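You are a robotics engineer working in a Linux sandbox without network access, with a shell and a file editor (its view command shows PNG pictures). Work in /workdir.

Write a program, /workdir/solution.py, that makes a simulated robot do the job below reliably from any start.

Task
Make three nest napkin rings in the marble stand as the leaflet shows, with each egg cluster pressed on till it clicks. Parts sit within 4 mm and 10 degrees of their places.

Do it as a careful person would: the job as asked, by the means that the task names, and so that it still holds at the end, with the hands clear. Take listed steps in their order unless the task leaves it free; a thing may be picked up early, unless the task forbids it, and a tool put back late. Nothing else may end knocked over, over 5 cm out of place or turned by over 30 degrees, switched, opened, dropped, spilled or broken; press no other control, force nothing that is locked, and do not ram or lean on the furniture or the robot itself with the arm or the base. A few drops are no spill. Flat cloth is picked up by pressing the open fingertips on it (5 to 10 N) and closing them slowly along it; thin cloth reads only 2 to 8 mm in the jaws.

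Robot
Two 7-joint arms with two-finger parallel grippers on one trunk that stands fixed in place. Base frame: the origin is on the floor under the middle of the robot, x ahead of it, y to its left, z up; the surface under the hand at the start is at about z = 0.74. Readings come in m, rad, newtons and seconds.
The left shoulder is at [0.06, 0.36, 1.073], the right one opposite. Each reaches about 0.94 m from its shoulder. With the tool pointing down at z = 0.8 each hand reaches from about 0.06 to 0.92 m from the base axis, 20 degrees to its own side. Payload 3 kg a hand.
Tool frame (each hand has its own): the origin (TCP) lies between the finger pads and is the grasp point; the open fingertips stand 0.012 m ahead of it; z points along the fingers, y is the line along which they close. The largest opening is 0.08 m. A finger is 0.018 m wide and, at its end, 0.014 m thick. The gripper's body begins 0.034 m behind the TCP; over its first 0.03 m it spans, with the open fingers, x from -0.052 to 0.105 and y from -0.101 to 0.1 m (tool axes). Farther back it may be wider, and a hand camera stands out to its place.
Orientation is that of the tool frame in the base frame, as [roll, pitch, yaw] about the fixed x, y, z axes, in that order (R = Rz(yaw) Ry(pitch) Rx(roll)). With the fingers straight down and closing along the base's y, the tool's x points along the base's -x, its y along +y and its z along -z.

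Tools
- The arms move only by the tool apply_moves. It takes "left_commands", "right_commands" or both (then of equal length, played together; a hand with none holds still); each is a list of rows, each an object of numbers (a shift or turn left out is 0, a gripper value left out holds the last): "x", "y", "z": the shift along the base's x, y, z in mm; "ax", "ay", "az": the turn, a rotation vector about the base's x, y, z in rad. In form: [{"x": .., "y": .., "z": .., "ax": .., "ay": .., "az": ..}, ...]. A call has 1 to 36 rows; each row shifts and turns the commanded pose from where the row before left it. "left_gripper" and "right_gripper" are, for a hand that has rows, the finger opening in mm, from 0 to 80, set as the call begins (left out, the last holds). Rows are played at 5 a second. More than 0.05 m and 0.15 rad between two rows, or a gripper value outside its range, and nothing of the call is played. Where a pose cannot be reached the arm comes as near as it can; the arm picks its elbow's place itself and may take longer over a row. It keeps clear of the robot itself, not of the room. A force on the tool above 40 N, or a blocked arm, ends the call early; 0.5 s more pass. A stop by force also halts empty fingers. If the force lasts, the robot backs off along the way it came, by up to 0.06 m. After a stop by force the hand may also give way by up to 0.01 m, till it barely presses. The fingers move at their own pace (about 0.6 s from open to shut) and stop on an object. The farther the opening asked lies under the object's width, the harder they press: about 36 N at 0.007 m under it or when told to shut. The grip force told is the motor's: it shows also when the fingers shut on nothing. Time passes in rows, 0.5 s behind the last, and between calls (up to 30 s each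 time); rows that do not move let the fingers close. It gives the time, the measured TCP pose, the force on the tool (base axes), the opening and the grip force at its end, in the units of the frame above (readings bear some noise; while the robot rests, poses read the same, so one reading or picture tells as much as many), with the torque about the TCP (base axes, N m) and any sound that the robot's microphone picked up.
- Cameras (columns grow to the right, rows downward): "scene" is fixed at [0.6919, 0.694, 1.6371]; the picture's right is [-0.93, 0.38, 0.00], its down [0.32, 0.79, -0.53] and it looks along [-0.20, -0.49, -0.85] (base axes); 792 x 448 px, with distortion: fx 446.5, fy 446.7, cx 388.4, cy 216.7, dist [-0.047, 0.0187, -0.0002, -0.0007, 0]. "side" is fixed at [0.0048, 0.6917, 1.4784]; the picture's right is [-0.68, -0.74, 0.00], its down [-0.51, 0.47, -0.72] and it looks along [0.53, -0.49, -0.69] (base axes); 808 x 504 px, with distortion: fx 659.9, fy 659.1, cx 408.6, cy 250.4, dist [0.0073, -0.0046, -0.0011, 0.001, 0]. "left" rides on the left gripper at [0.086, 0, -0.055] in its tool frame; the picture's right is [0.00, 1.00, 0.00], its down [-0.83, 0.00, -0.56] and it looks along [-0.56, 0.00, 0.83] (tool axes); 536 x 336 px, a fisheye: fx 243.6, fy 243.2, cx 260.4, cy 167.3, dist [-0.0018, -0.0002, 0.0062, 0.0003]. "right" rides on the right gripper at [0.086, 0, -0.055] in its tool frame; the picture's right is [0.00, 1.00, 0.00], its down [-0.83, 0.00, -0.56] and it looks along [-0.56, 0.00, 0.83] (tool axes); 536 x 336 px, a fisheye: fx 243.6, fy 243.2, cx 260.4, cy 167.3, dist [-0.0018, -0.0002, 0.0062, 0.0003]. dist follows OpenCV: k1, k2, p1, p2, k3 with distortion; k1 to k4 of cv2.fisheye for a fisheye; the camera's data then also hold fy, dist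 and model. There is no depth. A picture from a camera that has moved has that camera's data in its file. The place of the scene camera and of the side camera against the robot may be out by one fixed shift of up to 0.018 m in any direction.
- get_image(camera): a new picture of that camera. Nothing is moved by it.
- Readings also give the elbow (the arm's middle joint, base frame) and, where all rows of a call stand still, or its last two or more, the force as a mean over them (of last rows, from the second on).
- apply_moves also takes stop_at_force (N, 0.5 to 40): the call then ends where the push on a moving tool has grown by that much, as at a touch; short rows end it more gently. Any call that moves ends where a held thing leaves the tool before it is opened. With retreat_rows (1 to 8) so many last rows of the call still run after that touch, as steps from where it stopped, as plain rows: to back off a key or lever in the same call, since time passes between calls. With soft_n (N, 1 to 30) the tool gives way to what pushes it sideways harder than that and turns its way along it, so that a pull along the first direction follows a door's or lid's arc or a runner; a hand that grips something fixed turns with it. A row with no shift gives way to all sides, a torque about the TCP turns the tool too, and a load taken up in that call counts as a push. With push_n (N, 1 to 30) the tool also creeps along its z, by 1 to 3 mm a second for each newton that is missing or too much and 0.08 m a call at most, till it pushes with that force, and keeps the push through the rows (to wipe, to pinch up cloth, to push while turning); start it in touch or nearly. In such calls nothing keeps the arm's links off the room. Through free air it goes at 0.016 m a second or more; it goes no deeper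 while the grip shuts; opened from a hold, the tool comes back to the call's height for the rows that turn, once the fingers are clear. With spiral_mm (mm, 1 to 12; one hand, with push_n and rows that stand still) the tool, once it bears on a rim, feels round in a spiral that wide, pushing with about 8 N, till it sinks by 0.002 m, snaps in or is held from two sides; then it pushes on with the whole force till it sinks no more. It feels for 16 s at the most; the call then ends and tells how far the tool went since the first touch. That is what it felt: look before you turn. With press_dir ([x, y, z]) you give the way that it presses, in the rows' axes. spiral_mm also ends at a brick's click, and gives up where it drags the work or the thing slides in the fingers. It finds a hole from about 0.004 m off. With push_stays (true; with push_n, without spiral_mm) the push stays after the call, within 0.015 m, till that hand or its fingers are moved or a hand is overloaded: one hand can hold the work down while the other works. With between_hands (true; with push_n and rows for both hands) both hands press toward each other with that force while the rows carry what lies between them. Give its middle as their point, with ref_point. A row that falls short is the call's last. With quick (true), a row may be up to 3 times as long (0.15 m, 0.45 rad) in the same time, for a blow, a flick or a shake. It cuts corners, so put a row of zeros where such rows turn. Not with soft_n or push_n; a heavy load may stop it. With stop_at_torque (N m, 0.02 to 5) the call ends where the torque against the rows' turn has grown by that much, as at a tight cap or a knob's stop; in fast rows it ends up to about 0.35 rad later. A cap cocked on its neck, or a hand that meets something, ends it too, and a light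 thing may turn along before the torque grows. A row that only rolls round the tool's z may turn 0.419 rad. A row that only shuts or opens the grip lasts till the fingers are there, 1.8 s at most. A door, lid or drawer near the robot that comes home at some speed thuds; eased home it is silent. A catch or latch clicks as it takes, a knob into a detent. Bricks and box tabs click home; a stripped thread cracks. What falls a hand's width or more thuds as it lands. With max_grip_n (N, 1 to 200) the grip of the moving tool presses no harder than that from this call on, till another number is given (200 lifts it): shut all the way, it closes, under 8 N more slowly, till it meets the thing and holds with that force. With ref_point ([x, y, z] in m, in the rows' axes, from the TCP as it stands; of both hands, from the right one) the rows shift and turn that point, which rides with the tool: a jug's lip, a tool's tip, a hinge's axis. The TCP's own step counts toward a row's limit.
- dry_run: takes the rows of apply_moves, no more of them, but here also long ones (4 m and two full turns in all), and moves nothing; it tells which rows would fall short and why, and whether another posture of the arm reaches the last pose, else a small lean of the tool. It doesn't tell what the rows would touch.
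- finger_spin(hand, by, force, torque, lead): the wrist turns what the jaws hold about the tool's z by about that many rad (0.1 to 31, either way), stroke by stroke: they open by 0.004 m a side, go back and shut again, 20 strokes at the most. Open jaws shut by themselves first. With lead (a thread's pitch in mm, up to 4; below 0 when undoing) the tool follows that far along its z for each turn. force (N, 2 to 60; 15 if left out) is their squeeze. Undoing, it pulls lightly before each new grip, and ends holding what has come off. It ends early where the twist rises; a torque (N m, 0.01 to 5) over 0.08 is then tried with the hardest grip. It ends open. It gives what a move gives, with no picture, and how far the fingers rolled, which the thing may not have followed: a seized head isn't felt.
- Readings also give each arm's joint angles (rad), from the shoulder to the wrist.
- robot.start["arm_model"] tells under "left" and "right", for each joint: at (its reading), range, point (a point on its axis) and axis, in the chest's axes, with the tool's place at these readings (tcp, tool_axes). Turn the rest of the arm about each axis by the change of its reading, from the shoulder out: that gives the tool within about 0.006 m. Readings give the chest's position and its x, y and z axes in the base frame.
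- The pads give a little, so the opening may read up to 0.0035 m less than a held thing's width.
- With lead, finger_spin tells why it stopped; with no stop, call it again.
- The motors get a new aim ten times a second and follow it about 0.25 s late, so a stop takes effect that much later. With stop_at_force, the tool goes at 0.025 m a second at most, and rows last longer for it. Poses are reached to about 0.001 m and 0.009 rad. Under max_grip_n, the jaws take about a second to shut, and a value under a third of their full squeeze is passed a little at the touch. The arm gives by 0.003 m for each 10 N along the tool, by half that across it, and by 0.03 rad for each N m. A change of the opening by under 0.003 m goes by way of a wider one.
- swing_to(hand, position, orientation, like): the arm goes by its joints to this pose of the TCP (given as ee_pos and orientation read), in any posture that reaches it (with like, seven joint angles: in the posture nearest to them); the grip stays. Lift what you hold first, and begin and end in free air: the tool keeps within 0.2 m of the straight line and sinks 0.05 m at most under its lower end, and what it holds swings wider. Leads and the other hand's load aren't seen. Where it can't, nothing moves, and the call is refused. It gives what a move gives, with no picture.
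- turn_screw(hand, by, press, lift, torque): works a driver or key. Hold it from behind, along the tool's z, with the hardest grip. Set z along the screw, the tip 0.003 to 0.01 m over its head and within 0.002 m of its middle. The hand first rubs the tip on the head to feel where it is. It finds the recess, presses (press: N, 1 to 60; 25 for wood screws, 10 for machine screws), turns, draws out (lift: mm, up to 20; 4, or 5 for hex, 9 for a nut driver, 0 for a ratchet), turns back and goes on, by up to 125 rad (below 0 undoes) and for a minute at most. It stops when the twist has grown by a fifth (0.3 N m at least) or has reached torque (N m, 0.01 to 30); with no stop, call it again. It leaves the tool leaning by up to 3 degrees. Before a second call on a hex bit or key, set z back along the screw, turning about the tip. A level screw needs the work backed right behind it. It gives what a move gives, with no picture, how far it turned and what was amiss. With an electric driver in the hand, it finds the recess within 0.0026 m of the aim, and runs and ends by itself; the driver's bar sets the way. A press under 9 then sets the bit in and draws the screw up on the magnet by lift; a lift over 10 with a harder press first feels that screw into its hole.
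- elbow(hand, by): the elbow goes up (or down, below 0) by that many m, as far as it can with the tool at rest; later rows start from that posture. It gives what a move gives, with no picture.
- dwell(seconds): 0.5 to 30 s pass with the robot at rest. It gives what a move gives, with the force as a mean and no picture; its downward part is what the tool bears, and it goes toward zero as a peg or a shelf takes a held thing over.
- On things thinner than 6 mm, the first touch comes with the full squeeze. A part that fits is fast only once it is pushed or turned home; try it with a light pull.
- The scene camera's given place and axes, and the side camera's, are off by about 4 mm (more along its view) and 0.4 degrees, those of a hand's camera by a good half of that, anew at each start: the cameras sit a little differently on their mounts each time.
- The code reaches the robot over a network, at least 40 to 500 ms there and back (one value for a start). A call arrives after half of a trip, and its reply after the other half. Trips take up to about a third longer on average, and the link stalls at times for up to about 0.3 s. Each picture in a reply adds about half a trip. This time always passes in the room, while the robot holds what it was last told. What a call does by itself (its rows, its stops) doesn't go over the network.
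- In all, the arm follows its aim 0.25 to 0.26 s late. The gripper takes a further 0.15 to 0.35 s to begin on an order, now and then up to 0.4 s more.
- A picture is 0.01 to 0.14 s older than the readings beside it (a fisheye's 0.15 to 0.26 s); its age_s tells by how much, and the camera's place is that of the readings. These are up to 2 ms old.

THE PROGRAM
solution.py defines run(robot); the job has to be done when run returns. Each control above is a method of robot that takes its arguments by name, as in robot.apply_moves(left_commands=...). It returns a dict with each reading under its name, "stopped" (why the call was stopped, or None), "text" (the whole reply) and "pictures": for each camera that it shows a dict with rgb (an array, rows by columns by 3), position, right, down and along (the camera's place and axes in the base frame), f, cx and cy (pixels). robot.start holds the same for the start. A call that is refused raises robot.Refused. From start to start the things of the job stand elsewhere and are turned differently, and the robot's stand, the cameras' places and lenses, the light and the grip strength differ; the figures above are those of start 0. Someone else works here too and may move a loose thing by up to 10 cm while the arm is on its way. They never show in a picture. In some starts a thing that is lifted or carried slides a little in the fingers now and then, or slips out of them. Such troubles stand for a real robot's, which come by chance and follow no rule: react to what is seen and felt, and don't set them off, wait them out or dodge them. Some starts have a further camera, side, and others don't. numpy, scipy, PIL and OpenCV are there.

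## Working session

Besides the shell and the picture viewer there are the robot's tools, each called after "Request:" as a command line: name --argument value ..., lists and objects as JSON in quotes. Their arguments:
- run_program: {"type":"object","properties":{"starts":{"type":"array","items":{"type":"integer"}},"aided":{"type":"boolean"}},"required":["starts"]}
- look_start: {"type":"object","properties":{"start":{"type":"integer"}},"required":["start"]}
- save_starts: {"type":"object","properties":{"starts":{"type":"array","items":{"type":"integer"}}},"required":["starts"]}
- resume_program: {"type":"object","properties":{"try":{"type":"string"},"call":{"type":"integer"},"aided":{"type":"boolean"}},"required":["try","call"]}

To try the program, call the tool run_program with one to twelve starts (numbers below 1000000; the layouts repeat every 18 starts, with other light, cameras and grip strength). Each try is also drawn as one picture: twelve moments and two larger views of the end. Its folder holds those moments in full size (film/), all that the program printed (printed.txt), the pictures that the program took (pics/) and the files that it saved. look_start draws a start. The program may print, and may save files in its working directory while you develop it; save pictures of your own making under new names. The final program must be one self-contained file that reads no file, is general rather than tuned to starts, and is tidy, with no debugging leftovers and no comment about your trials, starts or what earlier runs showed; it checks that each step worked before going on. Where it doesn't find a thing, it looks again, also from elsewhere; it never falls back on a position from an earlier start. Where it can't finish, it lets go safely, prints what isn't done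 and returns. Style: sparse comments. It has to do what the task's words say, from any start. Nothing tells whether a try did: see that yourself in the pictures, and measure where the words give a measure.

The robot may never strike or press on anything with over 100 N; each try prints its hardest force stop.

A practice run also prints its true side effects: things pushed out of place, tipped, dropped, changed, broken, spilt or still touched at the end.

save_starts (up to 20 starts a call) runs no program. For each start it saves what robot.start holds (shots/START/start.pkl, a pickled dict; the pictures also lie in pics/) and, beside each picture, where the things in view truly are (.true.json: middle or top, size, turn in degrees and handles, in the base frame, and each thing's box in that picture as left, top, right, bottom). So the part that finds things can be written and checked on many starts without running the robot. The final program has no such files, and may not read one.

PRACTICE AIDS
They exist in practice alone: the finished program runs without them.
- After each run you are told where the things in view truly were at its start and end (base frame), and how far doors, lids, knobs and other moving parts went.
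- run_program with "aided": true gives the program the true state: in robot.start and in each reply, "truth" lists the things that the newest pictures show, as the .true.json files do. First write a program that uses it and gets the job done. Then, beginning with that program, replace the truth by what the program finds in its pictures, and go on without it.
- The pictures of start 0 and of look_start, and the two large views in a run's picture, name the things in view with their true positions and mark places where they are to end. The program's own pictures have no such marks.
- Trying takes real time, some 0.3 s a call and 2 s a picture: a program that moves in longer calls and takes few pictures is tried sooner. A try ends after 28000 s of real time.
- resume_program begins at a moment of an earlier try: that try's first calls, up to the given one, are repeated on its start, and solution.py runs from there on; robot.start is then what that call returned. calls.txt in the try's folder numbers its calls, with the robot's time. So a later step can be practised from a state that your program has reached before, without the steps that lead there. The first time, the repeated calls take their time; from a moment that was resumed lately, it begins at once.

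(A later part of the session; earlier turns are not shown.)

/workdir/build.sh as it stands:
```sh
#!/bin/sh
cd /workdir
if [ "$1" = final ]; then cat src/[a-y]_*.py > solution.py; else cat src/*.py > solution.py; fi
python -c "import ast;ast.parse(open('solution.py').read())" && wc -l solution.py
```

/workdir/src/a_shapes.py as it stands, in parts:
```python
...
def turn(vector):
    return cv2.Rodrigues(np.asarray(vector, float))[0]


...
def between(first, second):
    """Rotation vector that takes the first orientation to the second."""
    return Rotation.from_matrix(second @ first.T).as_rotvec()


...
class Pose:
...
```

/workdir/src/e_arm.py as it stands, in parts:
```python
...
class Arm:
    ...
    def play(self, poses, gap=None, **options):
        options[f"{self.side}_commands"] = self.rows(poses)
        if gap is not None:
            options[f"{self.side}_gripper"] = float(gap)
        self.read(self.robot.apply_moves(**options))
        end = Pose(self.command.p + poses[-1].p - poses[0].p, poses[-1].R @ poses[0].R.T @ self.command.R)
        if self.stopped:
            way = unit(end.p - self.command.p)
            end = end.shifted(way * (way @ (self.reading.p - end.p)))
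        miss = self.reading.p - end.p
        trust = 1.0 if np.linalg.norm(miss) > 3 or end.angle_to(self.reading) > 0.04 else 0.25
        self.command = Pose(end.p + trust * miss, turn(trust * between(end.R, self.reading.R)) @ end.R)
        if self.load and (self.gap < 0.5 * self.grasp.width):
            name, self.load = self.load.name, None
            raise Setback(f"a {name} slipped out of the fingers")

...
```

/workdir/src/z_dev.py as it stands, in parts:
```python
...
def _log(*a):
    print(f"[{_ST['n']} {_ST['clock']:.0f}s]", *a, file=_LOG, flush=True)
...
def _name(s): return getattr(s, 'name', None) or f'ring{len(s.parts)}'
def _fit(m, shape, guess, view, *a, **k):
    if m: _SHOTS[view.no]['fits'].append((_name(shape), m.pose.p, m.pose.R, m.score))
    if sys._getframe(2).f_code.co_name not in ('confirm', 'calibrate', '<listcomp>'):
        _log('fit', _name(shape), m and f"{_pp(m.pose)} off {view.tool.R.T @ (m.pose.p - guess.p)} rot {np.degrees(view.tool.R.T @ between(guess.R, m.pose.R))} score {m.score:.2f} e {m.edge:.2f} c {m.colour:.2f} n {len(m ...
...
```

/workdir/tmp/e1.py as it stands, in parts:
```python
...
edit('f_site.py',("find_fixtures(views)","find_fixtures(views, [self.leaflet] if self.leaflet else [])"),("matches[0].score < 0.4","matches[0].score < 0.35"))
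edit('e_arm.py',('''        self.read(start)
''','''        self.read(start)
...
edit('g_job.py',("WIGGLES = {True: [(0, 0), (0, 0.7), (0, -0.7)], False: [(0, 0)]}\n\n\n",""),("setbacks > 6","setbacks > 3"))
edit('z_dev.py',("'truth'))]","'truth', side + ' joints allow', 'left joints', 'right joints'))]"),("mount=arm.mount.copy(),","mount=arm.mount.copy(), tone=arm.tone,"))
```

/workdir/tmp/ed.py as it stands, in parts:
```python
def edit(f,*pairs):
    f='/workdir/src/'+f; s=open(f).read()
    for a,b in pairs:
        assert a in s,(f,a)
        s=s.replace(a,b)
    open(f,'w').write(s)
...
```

```bash
cd /workdir; cat src/c_fit.py src/d_find.py; cat tmp/ed.py tmp/sh.py; ls runs tmp; nproc
```

```text
# Fitting shapes to pictures.

ON_TABLE = np.array([20, 20, 0, 0, 0, 1.0])


class Match:
    """A shape's pose in a view, the edges that support it and how well it fits."""

    def __init__(self, shape, pose, view):
        self.shape, self.pose, self.view = shape, pose, view
        outline = visible(shape, pose, view)
        self.points = outline[:, :3]
        uv, self.normals = view.normals(pose.world(self.points), outline[:, 3:] @ pose.R.T)
        self.targets, self.weights = view.edges(uv, self.normals, 1.5)
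        self.edge = float(view.agreement(uv, self.normals).sum() / max(len(uv), 40))
        self.colour = float(colouring(shape, pose, view, np.zeros((1, 3)))[0])
        self.score = self.edge * min(1.0, self.colour / 0.7)


def colouring(shape, pose, view, shifts):
    """How well the shape's colours show in the view, for each shift of the pose."""
    shares = []
    for colour, points in shape.patches:
        uv = view.project(pose.world(points) + shifts[:, None])
        seen = view.sees(uv)
        shares.append((lookup(view.colours[colour], uv) * seen).sum(1) / np.maximum(seen.sum(1), 0.4 * len(points)))
    return np.mean(shares, axis=0)


def search(shape, guess, view, plane, radius, swing):
    """The three likeliest poses that a shift in the plane and a swing about its z make of the guess."""
    step = max(0.7, 1.5 * np.linalg.norm(guess.p - view.camera.p) / view.data["f"], radius / 20)
    ticks = np.arange(-(radius // step), radius // step + 1) * step
    shifts = np.array([(x, y, 0) for x in ticks for y in ticks if length(x, y) <= radius]) @ plane.R.T
    relative = plane.inverse() @ guess
    size = np.linalg.norm(relative.world(shape.hull)[:, :2], axis=1).max()
    found = []
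    for angle in np.linspace(-swing, swing, 2 * int(np.ceil(swing * size / step / 2.2)) + 1):
        pose = plane @ Pose(R=spin(angle)) @ relative
        outline = visible(shape, pose, view)
        if len(outline) < 12:
            continue
        outline = outline[::1 + len(outline) // 130]
        points = pose.world(outline[:, :3])
        normals = view.normals(points, outline[:, 3:] @ pose.R.T)[1]
        uv = view.project(points + shifts[:, None])
        edge = (view.agreement(uv, normals) * view.sees(uv)).mean(1)
        merit = edge * (0.2 + colouring(shape, pose, view, shifts))
        found += [(merit[i], angle, pose.shifted(shifts[i])) for i in np.argsort(-merit)[:12]]
    best = []
    for _, angle, pose in sorted(found, key=lambda item: -item[0]):
        if all(np.linalg.norm(pose.p - other.p) + abs(angle - a) * size > 3.5 * step for a, other in best):
            best.append((angle, pose))
        if len(best) == 3:
            break
    return [pose for _, pose in best]


def refine(shape, pose, view, freedom, frame=None):
    """Pull the outline onto the edges. Freedom is the likely shift and turn along the axes of the frame."""
    frame = frame or Pose(pose.p)
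    total = np.zeros(6)
    for reach in (3, 2, 1.5, 1.5):
        outline = visible(shape, pose, view)
        if len(outline) < 12:
            break
        points = pose.world(outline[:, :3])
        uv, normals = view.normals(points, outline[:, 3:] @ pose.R.T)
        targets, weights = view.edges(uv, normals, reach)
        miss = ((targets - uv) * normals).sum(1)
        pull = np.stack([((view.project(points + 0.1 * axis) - uv) * normals).sum(1) * 10 for axis in frame.R.T], 1)
        effect = np.c_[pull, np.cross(frame.local(points), pull)] * freedom
        step = np.zeros(6)
        for _ in range(4):
            trust = weights / (1 + ((miss - effect @ step) / (reach / 3)) ** 2)
            step = np.linalg.solve(effect.T @ (effect * trust[:, None]) + np.eye(6), effect.T @ (trust * miss) - total)
        total += step
        pose = frame @ Pose(step[:3] * freedom[:3], turn(step[3:] * freedom[3:])) @ frame.inverse() @ pose
    return pose


def along_leaves(pose, view):
    """A fern's pose, turned about the hub so that it lies along the leaves."""
    for width in (24, 18, 16):
        x, y = np.meshgrid(np.arange(-width, width + 0.1, 0.5), np.r_[-48:-12:0.5, 12.5:48.1:0.5])
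        uv = view.project(pose.world(np.dstack([x, y, np.full(x.shape, FERN.leaf)])))
        seen = view.sees(uv)
        green = lookup(view.colours["green"], uv) * (seen & seen[:, ::-1])
        if green.sum() > 200:
            pose = pose @ Pose(R=spin(-np.arctan((green * x * y).sum() / (green * y * y).sum())))
    return pose


def by_blue_egg(pose, view):
    """A cluster's pose, turned so that its blue egg is the bluest one in the picture."""
    coolness = np.median(lookup(view.colours["cool"], view.project(pose.world(EGGS.tops))), axis=1)
    return pose @ Pose(R=spin((coolness.argmax() - EGGS.blue) * EGGS.period))


def locate(shape, guess, view, radius, swing=np.pi):
    """The best match of an upright shape near a guess, or None if it is out of sight."""
    round_outline = shape in (FERN, NEST)
    matches = []
    for pose in search(shape, guess, view, Pose(guess.p), radius, 0.0 if round_outline else min(swing, shape.period / 2)):
        pose = refine(shape, pose, view, ON_TABLE * [1, 1, 1, 1, 1, not round_outline])
        if shape is FERN:
            pose = along_leaves(pose, view)
        if shape is EGGS:
            pose = by_blue_egg(pose, view)
        matches.append(Match(shape, pose, view))
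    return max(matches, key=lambda match: match.score, default=None)


def locate_held(shape, guess, view):
    """The match of a part in the fingers, where it may have slid along the pads or swung between them."""
    def match_from(pose):
        freedom = np.array([0.25, 0.3, 0.25, 0.003, 0.03, 0.0 if shape is NEST else 0.02])
        pose = refine(shape, pose, view, freedom, view.tool)
        return Match(shape, along_leaves(pose, view) if shape is FERN else pose, view)

    def merit(match):
        return match.score - 0.012 * np.linalg.norm(match.pose.p - guess.p)

    steady = match_from(guess)
    pads = view.tool @ Pose(R=turn([np.pi / 2, 0, 0]))
    slid = max(map(match_from, search(shape, guess, view, pads, 12, 0.3)), key=merit, default=steady)
    return slid if merit(slid) > merit(steady) + 0.08 else steady


def calibrate(mount, groups):
    """Adjust a camera's mount, in place, so that each group of matches shows one thing on the table."""
    def misses(x):
        mount[:] = x[:7]
        out = []
        for group, (px, py, yaw) in zip(groups, x[7:].reshape(-1, 3)):
            for match in group:
                twist = wrap(group[0].pose.yaw - match.pose.yaw, match.shape.period or 1e-9) + yaw / 100
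                pose = Pose([px, py, 0], spin(twist) @ match.pose.R)
                out.append(((match.view.project(pose.world(match.points)) - match.targets) * match.normals).sum(1))
        return np.concatenate(out)

    x = np.r_[mount, np.ravel([[*group[0].pose.p[:2], 0] for group in groups])]
    expected = np.r_[np.zeros(6), TABLE_GUESS, x[7:]]
    stiffness = np.r_[2, 2, 2, 10, 10, 10, 2, np.full(3 * len(groups), 0.02)]
    weights = np.concatenate([match.weights for group in groups for match in group])
    for scale in (8, 3, 1.5, 1, 0.6, 0.6):
        miss = misses(x)
        effect = np.stack([(misses(x + 0.01 * e) - miss) * 100 for e in np.eye(len(x))], 1)
        trust = weights / (1 + (miss / scale) ** 2)
        x -= np.linalg.solve(effect.T @ (effect * trust[:, None]) + np.diag(stiffness),
                             effect.T @ (trust * miss) + stiffness * (x - expected))
    mount[:] = x[:7]


# Finding things on the table.

class Chart:
    """A top view at one height; each cell comes from the nearest camera that sees it past the screens."""
    step = 4.0

    def __init__(self, views, z, screens=()):
        self.points = grid(z, self.step)
        nearest = np.full(self.points.shape[:2], 650.0)
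        self.layers = {name: np.zeros(nearest.shape, np.float32) for name in views[0].colours}
        for view in views:
            uv = view.project(self.points)
            distance = np.linalg.norm(self.points - view.camera.p, axis=2)
            better = view.sees(uv) & (distance < nearest)
            for screen in screens:
                better &= lookup(view.shadow(screen), uv) == 0
            nearest[better] = distance[better]
            for name, layer in self.layers.items():
                layer[better] = lookup(view.colours[name], uv[better])

    def table_outline(self):
        mask = cv2.morphologyEx(np.uint8(self.layers["table"] > 0.5), cv2.MORPH_OPEN, np.ones((5, 5), np.uint8))
        largest = max(cv2.findContours(mask, cv2.RETR_EXTERNAL, cv2.CHAIN_APPROX_SIMPLE)[0], key=cv2.contourArea)
        return np.array([self.points[row, column, :2] for column, row in cv2.convexHull(largest)[:, 0]])

    def peaks(self, pattern, angles, outline, count, spacing):
        """The poses within the outline where a pattern of (colour, points, weight) fits best."""
        cells = np.argwhere(cv2.erode(self.layers["table"], np.ones((3, 3))) < 0.5)
        cells = cells[within(outline, self.points[tuple(cells.T)], 30)]
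        pad, width = 70, self.points.shape[1] + 140
        index = (cells + pad) @ [width, 1]
        scores = np.zeros((len(angles), len(cells)))
        for colour, points, weight in pattern:
            layer = np.pad(self.layers[colour], pad).ravel()
            for score, angle in zip(scores, angles):
                offsets = np.round((points @ spin(angle).T)[:, :2] / self.step).astype(int) @ [width, 1]
                score += weight * layer[offsets[:, None] + index].mean(0)
        best, poses = scores.max(0), []
        while len(poses) < count and best.max(initial=0) > 0.45:
            i = best.argmax()
            poses.append(Pose(self.points[tuple(cells[i])], spin(angles[scores[:, i].argmax()])))
            best[np.linalg.norm(cells - cells[i], axis=1) * self.step < spacing] = 0
        return poses


def within(outline, points, margin=0.0):
    """Whether points lie inside a convex level outline, by at least the margin."""
    inward = unit(np.roll(outline, -1, axis=0) - outline)[:, ::-1] * [1, -1]
    inward *= np.sign(((outline.mean(0) - outline) * inward).sum(1))[:, None]
    return (points[..., :2] @ inward.T - (outline * inward).sum(1)).min(-1) > margin


def row_at(x, count=30):
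    return dots(line([x, -205, 0], [x, 205, 0], count))


PATTERNS = {
    STAND: [("pale", dots(rectangle(140, 22, 0, 16, 3)), 0.6), ("table", dots(rectangle(140, 22, 0, 16, 3)), -0.5),
            ("table", dots(rectangle(170, 52, 0, 12, 6)), 0.4)],
    LEAFLET: [("pale", row_at(10), 0.4), ("table", row_at(-10), 0.3),
              ("table", np.array([(x, y, 0) for x in (4, 14) for y in (-240, -225, 225, 240)]), 0.3)],
    HOOP: [("pale", dots(circle(7, 0, 12)), 0.7), ("table", dots(circle(40, 0)), 0.3)],
    FERN: [("green", dots(rectangle(2, 38, 0, 1, 12)), 0.7), ("table", dots(rectangle(21, 36, 0, 0, 10)), 0.3)],
    NEST: [("brown", dots(circle(14, 0, 12)), 0.7), ("table", dots(circle(36, 0)), 0.3)],
    EGGS: [("shell", dots(circle(8, 0, 12)), 0.7), ("table", dots(circle(32, 0)), 0.3)],
}


def best_view(shape, pose, views):
    def merit(view):
        shown = view.sees(view.project(pose.world(shape.hull[shape.hull[:, 2] < 70]))).mean()
        return shown ** 2 / np.linalg.norm(pose.p - view.camera.p)
    return max(views, key=merit)


def confirm(shape, guesses, views, radius, swing):
    """Matches for the guesses, the most certain first."""
    matches = [locate(shape, guess.at_height(0), best_view(shape, guess, views), radius, swing) for guess in guesses]
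    return sorted(filter(None, matches), key=lambda match: -match.score)


def find_fixtures(views, known_leaflet):
    """The table's outline, and matches of the stand and of the leaflet."""
    low = Chart(views, 0)
    outline = low.table_outline()
    guesses = low.peaks(PATTERNS[LEAFLET], rad(np.arange(-45, 46, 2)), outline, 3, 25) + known_leaflet
    leaflets = confirm(LEAFLET, guesses, views, 14, 0.03)
    high = Chart(views, STAND.height, [match.pose.world(LEAFLET.hull) for match in leaflets[:1]])
    guesses = high.peaks(PATTERNS[STAND], rad(np.arange(0, 180, 4)), outline, 3, 30)
    return outline, confirm(STAND, guesses, views, 16, 0.06), leaflets


def find_parts(views, outline, stand, screens):
    """Matches of the loose parts, the most certain first."""
    matches = []
    for shape in reversed(PARTS):
        chart = Chart(views, shape.height / 2, screens)
        angles = rad(np.arange(0, 180, 10)) if shape is FERN else [0.0]
        guesses = [guess for guess in chart.peaks(PATTERNS[shape], angles, outline, 10, 30)
                   if all(apart(guess.p, match.pose.p) > 20 for match in matches if match.score > 0.45)]
        matches += confirm(shape, guesses, views, 22 if shape is HOOP else 12, np.pi)
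    kept = []
    for match in sorted(matches, key=lambda match: -match.score):
        on_stand = (abs(stand.local(match.pose.p)[:2]) < [156, 38]).all()
        if match.score > 0.27 and not on_stand and all(apart(match.pose.p, other.pose.p) > 28 for other in kept):
            kept.append(match)
    return kept
def edit(f,*pairs):
    f='/workdir/src/'+f; s=open(f).read()
    for a,b in pairs:
        assert a in s,(f,a)
        s=s.replace(a,b)
    open(f,'w').write(s)
def span(f,a,b,new):
    f='/workdir/src/'+f; s=open(f).read(); i=s.index(a); j=s.index(b,i+1) if b else len(s); open(f,'w').write(s[:i]+new+s[j:])
from dev import *
SH={s.name:s for s in (*PARTS,STAND,LEAFLET)}; SH.update({f'ring{i}':r for i,r in enumerate(RINGS)})
def load(run): return pickle.load(open(f'/workdir/runs/{run}/shots.pkl','rb'))
def view(s): return View(s['cam'],s['gap'],s['mount'].copy(),s.get('tone'))
def fits(s): return [(SH[n],Pose(p,R)) for n,p,R,sc in s['fits']]
if __name__=='__main__':
    ims=[];lab=[]; half=int(sys.argv[1]); sc=float(sys.argv[2]); cols=int(sys.argv[3])
    for a in sys.argv[4:]:
        run,ks=a.split(':'); S=load(run)
        for k in ks.split(','):
            raw=k.endswith('r'); s=S[int(k.rstrip('r'))]; v=view(s); F=fits(s)
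            c=v.project(F[0][1].world(F[0][0].hull.mean(0))) if F else np.array([260.,168])
            ims.append(draw(v,[] if raw else F,centre=c,half=half,sc=sc)); lab.append(k)
    mont(ims,cols,'/workdir/tmp/a.png',1,lab)
runs:
002_start5
003_start5
004_start5
005_start18
005_start19
005_start20
005_start21
005_start22
005_start23
006_start5
007_start20
007_start23
008_start24
008_start25
008_start26
008_start27
008_start28
008_start29
008_start30
008_start31
008_start32
008_start33
008_start34
008_start35

tmp:
a.png
b.png
base.py
cal.py
cam.py
col.py
det.py
dev.py
e1.py
ed.py
err.py
fit.py
geo.py
lay.py
m1.py
mont.py
ortho.py
plan.py
q.py
scenes0.png
scenes1.png
sh.py
sol.py
2
```

```bash
cd /workdir/tmp; python - <<'E'
from ed import *
edit('e_arm.py',("self.command = Pose(end.p + trust * miss, turn(trust * between(end.R, self.reading.R)) @ end.R)",
"self.command = Pose(end.p + trust * miss, turn((1 - trust) * between(self.reading.R, end.R)) @ self.reading.R)"))
E
cd ..; ./build.sh
```

```text
1285 solution.py
```

Request:
run_program --starts '[24,25,27]' --aided true

```text
start 24: the program ran to its end; ended at 74 s after 33 calls; force stops 0; side effects: none; picture: runs/009_start24/film.png
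truly, at the start (base frame, m): marble stand middle [0.624, 0.121, 0.751], turned -87.0 degrees; steel hoop middle [0.479, 0.416, 0.773], turned 147.0 degrees; fern sprig middle [0.396, 0.257, 0.744], turned -73.0 degrees; twig nest middle [0.603, -0.133, 0.747], turned -90.0 degrees; steel hoop middle [0.545, 0.341, 0.773], turned -172.0 degrees; fern sprig middle [0.642, 0.398, 0.744], turned 101.0 degrees; twig nest middle [0.508, 0.058, 0.747], turned -4.0 degrees; steel hoop middle [0.727, 0.005, 0.773], turned -106.0 degrees; fern sprig middle [0.508, 0.178, 0.744], turned -172.0 degrees; twig nest middle [0.597, -0.283, 0.747], turned -125.0 degrees; egg cluster middle [0.743, -0.243, 0.753], turned -14.0 degrees; egg cluster middle [0.675, -0.116, 0.753], turned -180.0 degrees; egg cluster middle [0.503, -0.253, 0.753], turned 99.0 degrees; leaflet middle [0.898, 0.08, 0.873], turned -90.0 degrees
truly, at the end (base frame, m): marble stand middle [0.624, 0.121, 0.751], turned -87.0 degrees; steel hoop middle [0.479, 0.416, 0.773], turned 147.0 degrees; fern sprig middle [0.396, 0.257, 0.744], turned -73.0 degrees; twig nest middle [0.603, -0.133, 0.747], turned -90.0 degrees; steel hoop middle [0.545, 0.341, 0.773], turned -172.0 degrees; fern sprig middle [0.642, 0.398, 0.744], turned 101.0 degrees; twig nest middle [0.508, 0.058, 0.747], turned -4.0 degrees; steel hoop middle [0.727, 0.005, 0.773], turned -106.0 degrees; fern sprig middle [0.508, 0.178, 0.744], turned -172.0 degrees; twig nest middle [0.597, -0.283, 0.747], turned -125.0 degrees; egg cluster middle [0.743, -0.243, 0.753], turned -14.0 degrees; egg cluster middle [0.675, -0.116, 0.753], turned -180.0 degrees; egg cluster middle [0.503, -0.253, 0.753], turned 99.0 degrees; leaflet middle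 [0.898, 0.08, 0.873], turned -90.0 degrees
   ~~~~~~~~~^^^^^^^^^^^^^^^^^^^
  File "solution.py", line 1257, in g
    r = f(*a, **k); after(r, *a, **k); return r
                    ~~~~~^^^^^^^^^^^^
  File "solution.py", line 1271, in <lambda>
    _wrap(globals(), 'calibrate', lambda r, m, g: _log('calibrate', np.round(m, 2).tolist(), [(x[0].shape.name, len(x)) for x in g]))
                                                                                               ^^^^^^^^^^^^^^^
AttributeError: 'Ring' object has no attribute 'name'

calls 33 pics 11 clock 73.8 cpu 25

start 25: the program ran to its end; ended at 69 s after 33 calls; force stops 0; side effects: none; picture: runs/009_start25/film.png
truly, at the start (base frame, m): marble stand middle [0.585, 0.18, 0.751], turned -78.0 degrees; steel hoop middle [0.694, 0.051, 0.773], turned -96.0 degrees; fern sprig middle [0.756, 0.185, 0.744], turned 113.0 degrees; twig nest middle [0.443, 0.212, 0.747], turned 97.0 degrees; steel hoop middle [0.441, 0.149, 0.773], turned 165.0 degrees; fern sprig middle [0.713, 0.454, 0.744], turned 139.0 degrees; twig nest middle [0.452, 0.065, 0.747], turned 33.0 degrees; steel hoop middle [0.577, 0.383, 0.773], turned 151.0 degrees; fern sprig middle [0.384, 0.366, 0.744], turned -84.0 degrees; twig nest middle [0.794, -0.111, 0.747], turned -177.0 degrees; egg cluster middle [0.691, -0.154, 0.753], turned 90.0 degrees; egg cluster middle [0.866, -0.175, 0.753], turned 48.0 degrees; egg cluster middle [0.71, -0.082, 0.753], turned -76.0 degrees; bud vase middle [0.97, -0.36, 0.815], turned -70.0 degrees
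truly, at the end (base frame, m): marble stand middle [0.585, 0.18, 0.751], turned -78.0 degrees; steel hoop middle [0.694, 0.051, 0.773], turned -96.0 degrees; fern sprig middle [0.756, 0.185, 0.744], turned 113.0 degrees; twig nest middle [0.443, 0.212, 0.747], turned 97.0 degrees; steel hoop middle [0.441, 0.149, 0.773], turned 165.0 degrees; fern sprig middle [0.713, 0.454, 0.744], turned 139.0 degrees; twig nest middle [0.452, 0.065, 0.747], turned 33.0 degrees; steel hoop middle [0.577, 0.383, 0.773], turned 151.0 degrees; twig nest middle [0.794, -0.111, 0.747], turned -177.0 degrees; egg cluster middle [0.691, -0.154, 0.753], turned 90.0 degrees; egg cluster middle [0.866, -0.175, 0.753], turned 48.0 degrees; egg cluster middle [0.71, -0.082, 0.753], turned -76.0 degrees
   ~~~~~~~~~^^^^^^^^^^^^^^^^^^^
  File "solution.py", line 1257, in g
    r = f(*a, **k); after(r, *a, **k); return r
                    ~~~~~^^^^^^^^^^^^
  File "solution.py", line 1271, in <lambda>
    _wrap(globals(), 'calibrate', lambda r, m, g: _log('calibrate', np.round(m, 2).tolist(), [(x[0].shape.name, len(x)) for x in g]))
                                                                                               ^^^^^^^^^^^^^^^
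AttributeError: 'Ring' object has no attribute 'name'

calls 33 pics 11 clock 69.1 cpu 23

start 27: the program ran to its end; ended at 66 s after 33 calls; force stops 0; side effects: none; picture: runs/009_start27/film.png
truly, at the start (base frame, m): marble stand middle [0.59, 0.35, 0.751], turned 88.0 degrees; steel hoop middle [0.67, 0.279, 0.773], turned -69.0 degrees; fern sprig middle [0.513, 0.103, 0.744], turned -137.0 degrees; twig nest middle [0.732, -0.112, 0.747], turned 53.0 degrees; steel hoop middle [0.751, 0.342, 0.773], turned 81.0 degrees; fern sprig middle [0.415, 0.428, 0.744], turned 160.0 degrees; twig nest middle [0.447, -0.044, 0.747], turned -21.0 degrees; steel hoop middle [0.623, 0.146, 0.773], turned -60.0 degrees; fern sprig middle [0.43, 0.307, 0.744], turned -119.0 degrees; twig nest middle [0.726, 0.028, 0.747], turned -106.0 degrees; egg cluster middle [0.653, 0.012, 0.753], turned 173.0 degrees; egg cluster middle [0.562, -0.005, 0.753], turned -9.0 degrees; egg cluster middle [0.742, 0.174, 0.753], turned 79.0 degrees
truly, at the end (base frame, m): marble stand middle [0.59, 0.35, 0.751], turned 88.0 degrees; steel hoop middle [0.67, 0.279, 0.773], turned -69.0 degrees; fern sprig middle [0.513, 0.103, 0.744], turned -137.0 degrees; twig nest middle [0.732, -0.112, 0.747], turned 53.0 degrees; steel hoop middle [0.751, 0.342, 0.773], turned 81.0 degrees; fern sprig middle [0.415, 0.428, 0.744], turned 160.0 degrees; twig nest middle [0.447, -0.044, 0.747], turned -21.0 degrees; steel hoop middle [0.623, 0.146, 0.773], turned -60.0 degrees; fern sprig middle [0.43, 0.307, 0.744], turned -119.0 degrees; twig nest middle [0.726, 0.028, 0.747], turned -106.0 degrees; egg cluster middle [0.653, 0.012, 0.753], turned 173.0 degrees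; egg cluster middle [0.562, -0.005, 0.753], turned -9.0 degrees; egg cluster middle [0.742, 0.174, 0.753], turned 79.0 degrees; leaflet middle [0.897, 0.203, 0.873], turned -95.0 degrees
   ~~~~~~~~~^^^^^^^^^^^^^^^^^^^
  File "solution.py", line 1257, in g
    r = f(*a, **k); after(r, *a, **k); return r
                    ~~~~~^^^^^^^^^^^^
  File "solution.py", line 1271, in <lambda>
    _wrap(globals(), 'calibrate', lambda r, m, g: _log('calibrate', np.round(m, 2).tolist(), [(x[0].shape.name, len(x)) for x in g]))
                                                                                               ^^^^^^^^^^^^^^^
AttributeError: 'Ring' object has no attribute 'name'

calls 33 pics 11 clock 65.8 cpu 25
```

```bash
cd /workdir/tmp; python - <<'E'
from ed import *
edit('z_dev.py',("(x[0].shape.name, len(x))","(_name(x[0].shape), len(x))"),
("        r = f(*a, **k); after(r, *a, **k); return r","""        r = f(*a, **k)
        try: after(r, *a, **k)
        except Exception: _log('DEVERR', traceback.format_exc()[-300:])
        return r"""),
("sys._getframe(2)","sys._getframe(2)"))
E
cd ..; ./build.sh
```

```text
1288 solution.py
```

Request:
run_program --starts '[24,25,27]' --aided true

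```text
start 24: the program ran to its end; ended at 661 s after 299 calls; force stops 0; side effects: none; picture: runs/010_start24/film.png
truly, at the start (base frame, m): marble stand middle [0.624, 0.121, 0.751], turned -87.0 degrees; steel hoop middle [0.479, 0.416, 0.773], turned 147.0 degrees; fern sprig middle [0.396, 0.257, 0.744], turned -73.0 degrees; twig nest middle [0.603, -0.133, 0.747], turned -90.0 degrees; steel hoop middle [0.545, 0.341, 0.773], turned -172.0 degrees; fern sprig middle [0.642, 0.398, 0.744], turned 101.0 degrees; twig nest middle [0.508, 0.058, 0.747], turned -4.0 degrees; steel hoop middle [0.727, 0.005, 0.773], turned -106.0 degrees; fern sprig middle [0.508, 0.178, 0.744], turned -172.0 degrees; twig nest middle [0.597, -0.283, 0.747], turned -125.0 degrees; egg cluster middle [0.743, -0.243, 0.753], turned -14.0 degrees; egg cluster middle [0.675, -0.116, 0.753], turned -180.0 degrees; egg cluster middle [0.503, -0.253, 0.753], turned 99.0 degrees; leaflet middle [0.898, 0.08, 0.873], turned -90.0 degrees
truly, at the end (base frame, m): marble stand middle [0.624, 0.121, 0.751], turned -87.0 degrees; steel hoop middle [0.63, 0.02, 0.784], turned 93.0 degrees; fern sprig middle [0.624, 0.119, 0.803], turned -87.0 degrees; twig nest middle [0.619, 0.219, 0.814], turned -56.0 degrees; steel hoop middle [0.618, 0.22, 0.784], turned 93.0 degrees; fern sprig middle [0.619, 0.22, 0.803], turned 94.0 degrees; twig nest middle [0.624, 0.119, 0.814], turned -62.0 degrees; steel hoop middle [0.624, 0.12, 0.784], turned -87.0 degrees; fern sprig middle [0.63, 0.02, 0.803], turned -87.0 degrees; twig nest middle [0.63, 0.02, 0.814], turned -93.0 degrees; egg cluster middle [0.63, 0.018, 0.825], turned -88.0 degrees; egg cluster middle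 [0.618, 0.218, 0.825], turned -88.0 degrees; egg cluster middle [0.624, 0.118, 0.825], turned -86.0 degrees
the fingers didn't get hold of a hoop
put down 241
calls 299 pics 61 clock 660.7 cpu 67

start 25: the program ran to its end; ended at 530 s after 256 calls; force stops 0; side effects: none; picture: runs/010_start25/film.png
truly, at the start (base frame, m): marble stand middle [0.585, 0.18, 0.751], turned -78.0 degrees; steel hoop middle [0.694, 0.051, 0.773], turned -96.0 degrees; fern sprig middle [0.756, 0.185, 0.744], turned 113.0 degrees; twig nest middle [0.443, 0.212, 0.747], turned 97.0 degrees; steel hoop middle [0.441, 0.149, 0.773], turned 165.0 degrees; fern sprig middle [0.713, 0.454, 0.744], turned 139.0 degrees; twig nest middle [0.452, 0.065, 0.747], turned 33.0 degrees; steel hoop middle [0.577, 0.383, 0.773], turned 151.0 degrees; fern sprig middle [0.384, 0.366, 0.744], turned -84.0 degrees; twig nest middle [0.794, -0.111, 0.747], turned -177.0 degrees; egg cluster middle [0.691, -0.154, 0.753], turned 90.0 degrees; egg cluster middle [0.866, -0.175, 0.753], turned 48.0 degrees; egg cluster middle [0.71, -0.082, 0.753], turned -76.0 degrees; bud vase middle [0.97, -0.36, 0.815], turned -70.0 degrees
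truly, at the end (base frame, m): marble stand middle [0.585, 0.18, 0.751], turned -78.0 degrees; steel hoop middle [0.606, 0.081, 0.784], turned -78.0 degrees; fern sprig middle [0.606, 0.081, 0.803], turned 102.0 degrees; twig nest middle [0.584, 0.18, 0.814], turned 49.0 degrees; steel hoop middle [0.585, 0.18, 0.784], turned 102.0 degrees; fern sprig middle [0.584, 0.18, 0.803], turned 103.0 degrees; twig nest middle [0.563, 0.278, 0.814], turned 45.0 degrees; steel hoop middle [0.564, 0.278, 0.784], turned 102.0 degrees; fern sprig middle [0.564, 0.278, 0.803], turned -78.0 degrees; twig nest middle [0.606, 0.081, 0.814], turned -165.0 degrees; egg cluster middle [0.585, 0.178, 0.825], turned -78.0 degrees; egg cluster middle [0.606, 0.079, 0.825], turned -78.0 degrees; egg cluster middle [0.564, 0.276, 0.825], turned -77.0 degrees
calls 256 pics 52 clock 530.0 cpu 53

start 27: the program ran to its end; ended at 492 s after 248 calls; force stops 0; side effects: none; picture: runs/010_start27/film.png
truly, at the start (base frame, m): marble stand middle [0.59, 0.35, 0.751], turned 88.0 degrees; steel hoop middle [0.67, 0.279, 0.773], turned -69.0 degrees; fern sprig middle [0.513, 0.103, 0.744], turned -137.0 degrees; twig nest middle [0.732, -0.112, 0.747], turned 53.0 degrees; steel hoop middle [0.751, 0.342, 0.773], turned 81.0 degrees; fern sprig middle [0.415, 0.428, 0.744], turned 160.0 degrees; twig nest middle [0.447, -0.044, 0.747], turned -21.0 degrees; steel hoop middle [0.623, 0.146, 0.773], turned -60.0 degrees; fern sprig middle [0.43, 0.307, 0.744], turned -119.0 degrees; twig nest middle [0.726, 0.028, 0.747], turned -106.0 degrees; egg cluster middle [0.653, 0.012, 0.753], turned 173.0 degrees; egg cluster middle [0.562, -0.005, 0.753], turned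 -9.0 degrees; egg cluster middle [0.742, 0.174, 0.753], turned 79.0 degrees
truly, at the end (base frame, m): marble stand middle [0.59, 0.349, 0.751], turned 88.0 degrees; steel hoop middle [0.589, 0.349, 0.784], turned -92.0 degrees; fern sprig middle [0.592, 0.449, 0.803], turned -91.0 degrees; twig nest middle [0.586, 0.249, 0.814], turned 51.0 degrees; steel hoop middle [0.586, 0.248, 0.784], turned 88.0 degrees; fern sprig middle [0.586, 0.249, 0.803], turned -91.0 degrees; twig nest middle [0.591, 0.449, 0.814], turned 37.0 degrees; steel hoop middle [0.592, 0.449, 0.784], turned -92.0 degrees; fern sprig middle [0.59, 0.349, 0.803], turned -91.0 degrees; twig nest middle [0.59, 0.349, 0.814], turned -138.0 degrees; egg cluster middle [0.592, 0.447, 0.825], turned -92.0 degrees; egg cluster middle [0.589, 0.347, 0.825], turned -92.0 degrees; egg cluster middle [0.586, 0.246, 0.825], turned -91.0 degrees
put down 81
calls 248 pics 49 clock 491.7 cpu 49
```

```bash
cd /workdir
grep -v '^\[[0-9]* [0-9]*s\]     ' runs/010_start24/log.txt | cut -c1-200 | grep -v ' look ' | head -90
```

```text
[18 33s] site stand [621.8 119.2   0. ] yaw -87.1 tilt 0.0 leaflet [806.9  91.3   0. ] yaw -0.1 tilt 0.0 
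      fern [639.2 394.9   0. ] yaw 100.2 tilt 0.0 0.72 
      egg cluster [ 502.7 -255.7    0. ] yaw 98.3 tilt 0.0 0.69 
      egg cluster [ 739.7 -243.8    0. ] yaw -14.8 tilt 0.0 0.68 
      fern [506.4 174.9   0. ] yaw 8.3 tilt 0.0 0.65 
      fern [392.9 255.    0. ] yaw 107.8 tilt 0.0 0.65 
      hoop [541.2 337.6   0. ] yaw 10.0 tilt 0.0 0.64 
      nest [ 601.8 -132.3    0. ] yaw 0.0 tilt 0.0 0.64 
      nest [505.3  54.1   0. ] yaw 0.0 tilt 0.0 0.62 
      egg cluster [ 675.9 -115.6    0. ] yaw -179.3 tilt 0.0 0.61 
      hoop [725.7   0.1   0. ] yaw -104.9 tilt 0.0 0.58 
      nest [ 595.  -283.6    0. ] yaw 0.0 tilt 0.0 0.58 
      hoop [ 820.7 -118.8    0. ] yaw 6.1 tilt 0.0 0.42 
      hoop [477.3 412.6   0. ] yaw -34.7 tilt 0.0 0.40
[18 33s] CHOOSE hoop [541.2 337.6   0. ] yaw 10.0 tilt 0.0 left  [541.2 337.6  44. ] yaw 10.0 tilt 0.0
[33 71s] calibrate [1.72, 1.21, 3.03, -0.36, 0.23, 0.12, 740.96] [('ring0', 5), ('ring0', 5), ('ring0', 5), ('fern', 5), ('nest', 4)]
[33 71s] calibrate [1.63, 1.38, 3.23, -0.35, 0.28, 0.06, 741.31] [('ring0', 5), ('ring0', 5), ('ring0', 5), ('fern', 5), ('nest', 4)]
[36 85s] fit hoop [544.3 340.6   0. ] yaw 8.6 tilt 0.0 off [-3.5  2.4  0. ] rot [ 0.  -0.   1.4] score 0.68 e 0.68 c 0.98 n 134
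[43 103s] fit hoop [638.6 221.1  39.6] yaw -87.3 tilt 0.0 off [ 0.4 -0.3  0.1] rot [-0.   0.5 -0. ] score 0.70 e 0.70 c 1.00 n 91
[43 103s] fit ring0 [619.  220.4   0. ] yaw -87.1 tilt 0.0 off [ 1.2  2.3 -0. ] rot [ 0. -0.  0.] score 0.88 e 0.88 c 1.00 n 73
[47 113s] LOWER hoop True [-0.1  0.2  0.4]
[50 116s] fit hoop [618.3 220.6  11. ] yaw -87.2 tilt 0.0 off [ 0.2 -0.7  0. ] rot [0.  0.  0.1] score 0.61 e 0.61 c 1.00 n 134
[50 116s] CHOOSE hoop [725.7   0.1   0. ] yaw -104.9 tilt 0.0 left  [725.7   0.1  44. ] yaw -104.9 tilt 0.0
[53 122s] fit hoop [727.2   5.    0. ] yaw -106.4 tilt 0.0 off [5.2 0.2 0. ] rot [-0.  -0.   1.5] score 0.62 e 0.63 c 0.69 n 133
[60 136s] fit hoop [648.1 122.9  39.2] yaw -86.8 tilt 1.3 off [ 1.1 -0.3  0.2] rot [-0.   1.2 -0.3] score 0.64 e 0.64 c 1.00 n 92
[60 136s] fit ring0 [624.2 120.5   0. ] yaw -87.2 tilt 0.0 off [-0.1  0.2 -0. ] rot [-0.  0.  0.] score 0.89 e 0.89 c 1.00 n 75
[64 146s] LOWER hoop True [ 0.5 -0.2  0.2]
[67 150s] fit hoop [624.6 120.4  11. ] yaw -87.3 tilt 0.0 off [-0.1  0.3  0. ] rot [ 0.  -0.   0.1] score 0.63 e 0.63 c 1.00 n 132
[67 150s] CHOOSE hoop [ 820.7 -118.8    0. ] yaw 6.1 tilt 0.0 right post [ 818.1 -119.1   64.5] yaw 6.1 tilt 22.0
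[84 184s] calibrate [-0.83, -1.34, 1.98, -0.05, 0.37, -0.48, 740.01] [('ring1', 5), ('ring1', 5), ('ring0', 5), ('fern', 5), ('nest', 4)]
[84 184s] calibrate [-0.9, -1.24, 2.1, -0.03, 0.41, -0.5, 740.16] [('ring1', 5), ('ring1', 5), ('ring0', 5), ('fern', 5), ('nest', 4)]
[86 197s] fit hoop [ 818.5 -119.2    0. ] yaw 0.1 tilt 0.0 off [ 2.  -0.1 -0.8] rot [2.2 0.  5.6] score 0.58 e 0.58 c 1.00 n 159
[90 207s] SETBACK the fingers didn't get hold of a hoop
[108 241s] site stand [624.6 120.5   0. ] yaw -87.0 tilt 0.0 leaflet [804.   82.6   0. ] yaw -1.2 tilt 0.0 
      nest [505.8  57.3   0. ] yaw 0.0 tilt 0.0 0.72 
      egg cluster [ 502.3 -254.6    0. ] yaw 99.3 tilt 0.0 0.71 
      nest [ 602.1 -133.6    0. ] yaw 0.0 tilt 0.0 0.66 
      fern [508.5 177.3   0. ] yaw 8.1 tilt 0.0 0.64 
      egg cluster [ 739.5 -242.7    0. ] yaw -11.6 tilt 0.0 0.63 
      fern [396.  256.1   0. ] yaw 107.6 tilt 0.0 0.62 
      fern [642.1 397.4   0. ] yaw 100.8 tilt 0.0 0.61 
      egg cluster [ 675.  -116.8    0. ] yaw 179.4 tilt 0.0 0.60 
      nest [ 596.3 -283.     0. ] yaw 0.0 tilt 0.0 0.58 
      hoop [478.8 415.6   0. ] yaw -33.6 tilt 0.0 0.43
[108 241s] CHOOSE hoop [478.8 415.6   0. ] yaw -33.6 tilt 0.0 left  [478.8 415.6  44. ] yaw -33.6 tilt 0.0
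[111 255s] fit hoop [479.2 415.9   0. ] yaw -33.4 tilt 0.0 off [-0.1  0.4  0. ] rot [-0.   0.  -0.2] score 0.60 e 0.60 c 0.98 n 134
[119 274s] fit hoop [654.4  23.4  39.7] yaw -86.6 tilt 0.5 off [ 0.3 -0.3 -0. ] rot [-0.   0.4 -0.1] score 0.67 e 0.67 c 1.00 n 92
[119 274s] fit ring0 [629.2  21.    0. ] yaw -87.3 tilt 0.0 off [ 0.4 -0.5  0. ] rot [-0.  -0.   0.2] score 0.92 e 0.92 c 1.00 n 77
[123 284s] LOWER hoop True [-0.  -0.1 -0.4]
[126 288s] fit hoop [629.5  20.8  11. ] yaw -87.1 tilt 0.0 off [-0.3  0.6  0. ] rot [-0.  -0.  -0.1] score 0.51 e 0.51 c 1.00 n 133
[126 288s] CHOOSE fern [642.1 397.4   0. ] yaw 100.8 tilt 0.0 left  [642.1 397.4  13.5] yaw 10.8 tilt 0.0
[130 297s] fit fern [642.3 397.4   0. ] yaw 100.6 tilt 0.0 off [-0.2 -0.  -0. ] rot [-0.   0.   0.2] score 0.64 e 0.64 c 1.00 n 68
[137 309s] fit fern [617.7 243.2 102.1] yaw 92.3 tilt 0.4 off [-0.  -0.3 -0.3] rot [0.  0.7 0.5] score 0.53 e 0.53 c 0.81 n 39
[137 309s] fit ring1 [618.3 219.9   0. ] yaw -87.4 tilt 0.0 off [ 1.  -0.8 -0. ] rot [ 0.  -0.   0.1] score 0.59 e 0.59 c 1.00 n 119
[140 319s] LOWER fern True [ 0.6  0.4 -0.7]
[143 323s] fit fern [618.2 219.6  58.6] yaw -87.3 tilt 0.0 off [ 0.1 -0.2 -0. ] rot [ 0. -0.  0.] score 0.59 e 0.60 c 0.69 n 68
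[143 323s] CHOOSE fern [396.  256.1   0. ] yaw 107.6 tilt 0.0 left  [396.  256.1  13.5] yaw 17.6 tilt 0.0
[146 328s] fit fern [396.3 256.4   0. ] yaw 107.5 tilt 0.0 off [-0.4  0.2  0. ] rot [ 0.  -0.   0.1] score 0.65 e 0.65 c 1.00 n 68
[153 342s] fit fern [622.5 141.9 102.8] yaw 91.5 tilt 1.2 off [ 0.4 -0.3  0.1] rot [0.  1.3 1.2] score 0.55 e 0.55 c 0.78 n 38
[153 342s] fit ring1 [624.6 119.5   0. ] yaw -87.6 tilt 0.0 off [-1.5 -0.5  0. ] rot [0.  0.  0.3] score 0.49 e 0.49 c 1.00 n 119
[156 351s] LOWER fern True [ 0.1 -0.6 -0. ]
[159 355s] fit fern [624.3 119.2  58.6] yaw -86.4 tilt 0.0 off [ 0.3 -0.3 -0. ] rot [-0.  -0.  -0.8] score 0.54 e 0.54 c 0.70 n 68
[159 355s] CHOOSE fern [508.5 177.3   0. ] yaw 8.1 tilt 0.0 left  [508.9 174.7  16. ] yaw -81.9 tilt 22.0
[162 362s] fit fern [508.2 177.6   0. ] yaw 8.1 tilt 0.0 off [ 0.3 -0.3  0.1] rot [-0. -0.  0.] score 0.78 e 0.78 c 1.00 n 68
[170 378s] fit fern [627.8  43.7 102.7] yaw 92.8 tilt 1.3 off [ 0.2 -0.2 -0.1] rot [-0.1  1.2  0.2] score 0.71 e 0.71 c 0.82 n 42
[170 378s] fit ring1 [629.2  20.1   0. ] yaw -87.9 tilt 0.0 off [0.1 0.5 0.1] rot [-0.2  0.   0.6] score 0.50 e 0.50 c 1.00 n 100
[173 387s] LOWER fern True [ 0.4 -0.4 -0. ]
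[176 391s] fit fern [629.3  19.8  58.6] yaw -87.7 tilt 0.0 off [-0.1 -0.3 -0. ] rot [-0.2 -0.   0.4] score 0.59 e 0.59 c 0.89 n 69
[176 391s] CHOOSE nest [ 602.1 -133.6    0. ] yaw 0.0 tilt 0.0 left  [ 602.1 -133.6   14.5] yaw -100.0 tilt 0.0
[179 398s] fit nest [ 603.6 -132.     0. ] yaw 0.0 tilt 0.0 off [1.8 1.3 0. ] rot [0. 0. 0.] score 0.67 e 0.67 c 1.00 n 132
[186 414s] fit nest [618.8 219.7 103.7] yaw 32.7 tilt 0.6 off [ 0.   0.  -0.2] rot [ 0.   0.7 -0. ] score 0.62 e 0.62 c 0.98 n 118
[186 414s] fit ring2 [618.2 220.2   0. ] yaw -86.7 tilt 0.0 off [ 0.9 -1.1  0. ] rot [ 0.  -0.  -0.6] score 0.67 e 0.70 c 0.68 n 160
[189 421s] LOWER nest True [ 0.5 -0.2  0.4]
[192 425s] fit nest [618.7 219.9  67.2] yaw -87.3 tilt 0.0 off [-0.4  0.3  0. ] rot [0. 0. 0.] score 0.60 e 0.60 c 1.00 n 133
[192 425s] CHOOSE nest [505.8  57.3   0. ] yaw 0.0 tilt 0.0 left  [505.8  57.3  14.5] yaw -20.0 tilt 0.0
[195 431s] fit nest [507.9  57.7   0. ] yaw 0.0 tilt 0.0 off [-1.8  1.   0. ] rot [0. 0. 0.] score 0.56 e 0.56 c 0.99 n 133
[202 445s] fit nest [623.2 119.8 102.3] yaw -57.4 tilt 0.0 off [0.1 0.  0. ] rot [ 0.   0.3 -0. ] score 0.62 e 0.62 c 0.89 n 116
[202 445s] fit ring2 [624.5 119.8   0. ] yaw -86.6 tilt 0.0 off [-0.9  1.4  0. ] rot [-0.  -0.  -0.6] score 0.73 e 0.73 c 0.77 n 163
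[205 452s] LOWER nest True [0.4 0.1 0.4]
[208 456s] fit nest [624.5 119.6  67.2] yaw -87.3 tilt 0.0 off [-0.2 -0.1  0. ] rot [0. 0. 0.] score 0.56 e 0.56 c 1.00 n 133
[208 456s] CHOOSE nest [ 596.3 -283.     0. ] yaw 0.0 tilt 0.0 right  [ 596.3 -283.    14.5] yaw 40.0 tilt 0.0
[213 470s] fit nest [ 595.5 -282.9    0. ] yaw 0.0 tilt 0.0 off [ 0.6  0.6 -0. ] rot [0. 0. 0.] score 0.57 e 0.57 c 0.99 n 133
[220 484s] fit nest [629.1  19.1 103.6] yaw 32.8 tilt 0.0 off [ 0.1 -0.  -0.1] rot [-0.   0.3  0. ] score 0.52 e 0.52 c 0.97 n 118
[220 484s] fit ring2 [628.   20.2   0. ] yaw -87.6 tilt 0.0 off [ 0.2  1.3 -0. ] rot [0.  0.  0.4] score 0.53 e 0.58 c 0.64 n 155
[223 492s] LOWER nest True [ 0.3 -0.5  0.3]
[226 496s] fit nest [628.1  20.1  67.2] yaw -87.3 tilt 0.0 off [ 0.  -0.1  0. ] rot [0. 0. 0.] score 0.50 e 0.50 c 1.00 n 133
[226 496s] CHOOSE egg cluster [ 675.  -116.8    0. ] yaw 179.4 tilt 0.0 right  [ 674.9 -114.1   24.1] yaw -30.6 tilt 12.0
[229 504s] fit egg cluster [ 675.7 -116.4    0. ] yaw -179.3 tilt 0.0 off [-0.3  0.7  0.1] rot [-0.3  0.  -1.2] score 0.78 e 0.78 c 1.00 n 101
[237 520s] fit egg cluster [474.4  51.   35.4] yaw -134.7 tilt 0.3 off [-0.3  0.2 -0.2] rot [ 0.  -0.6  0.3] score 0.77 e 0.77 c 1.00 n 79
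[241 528s] PUT DOWN
```

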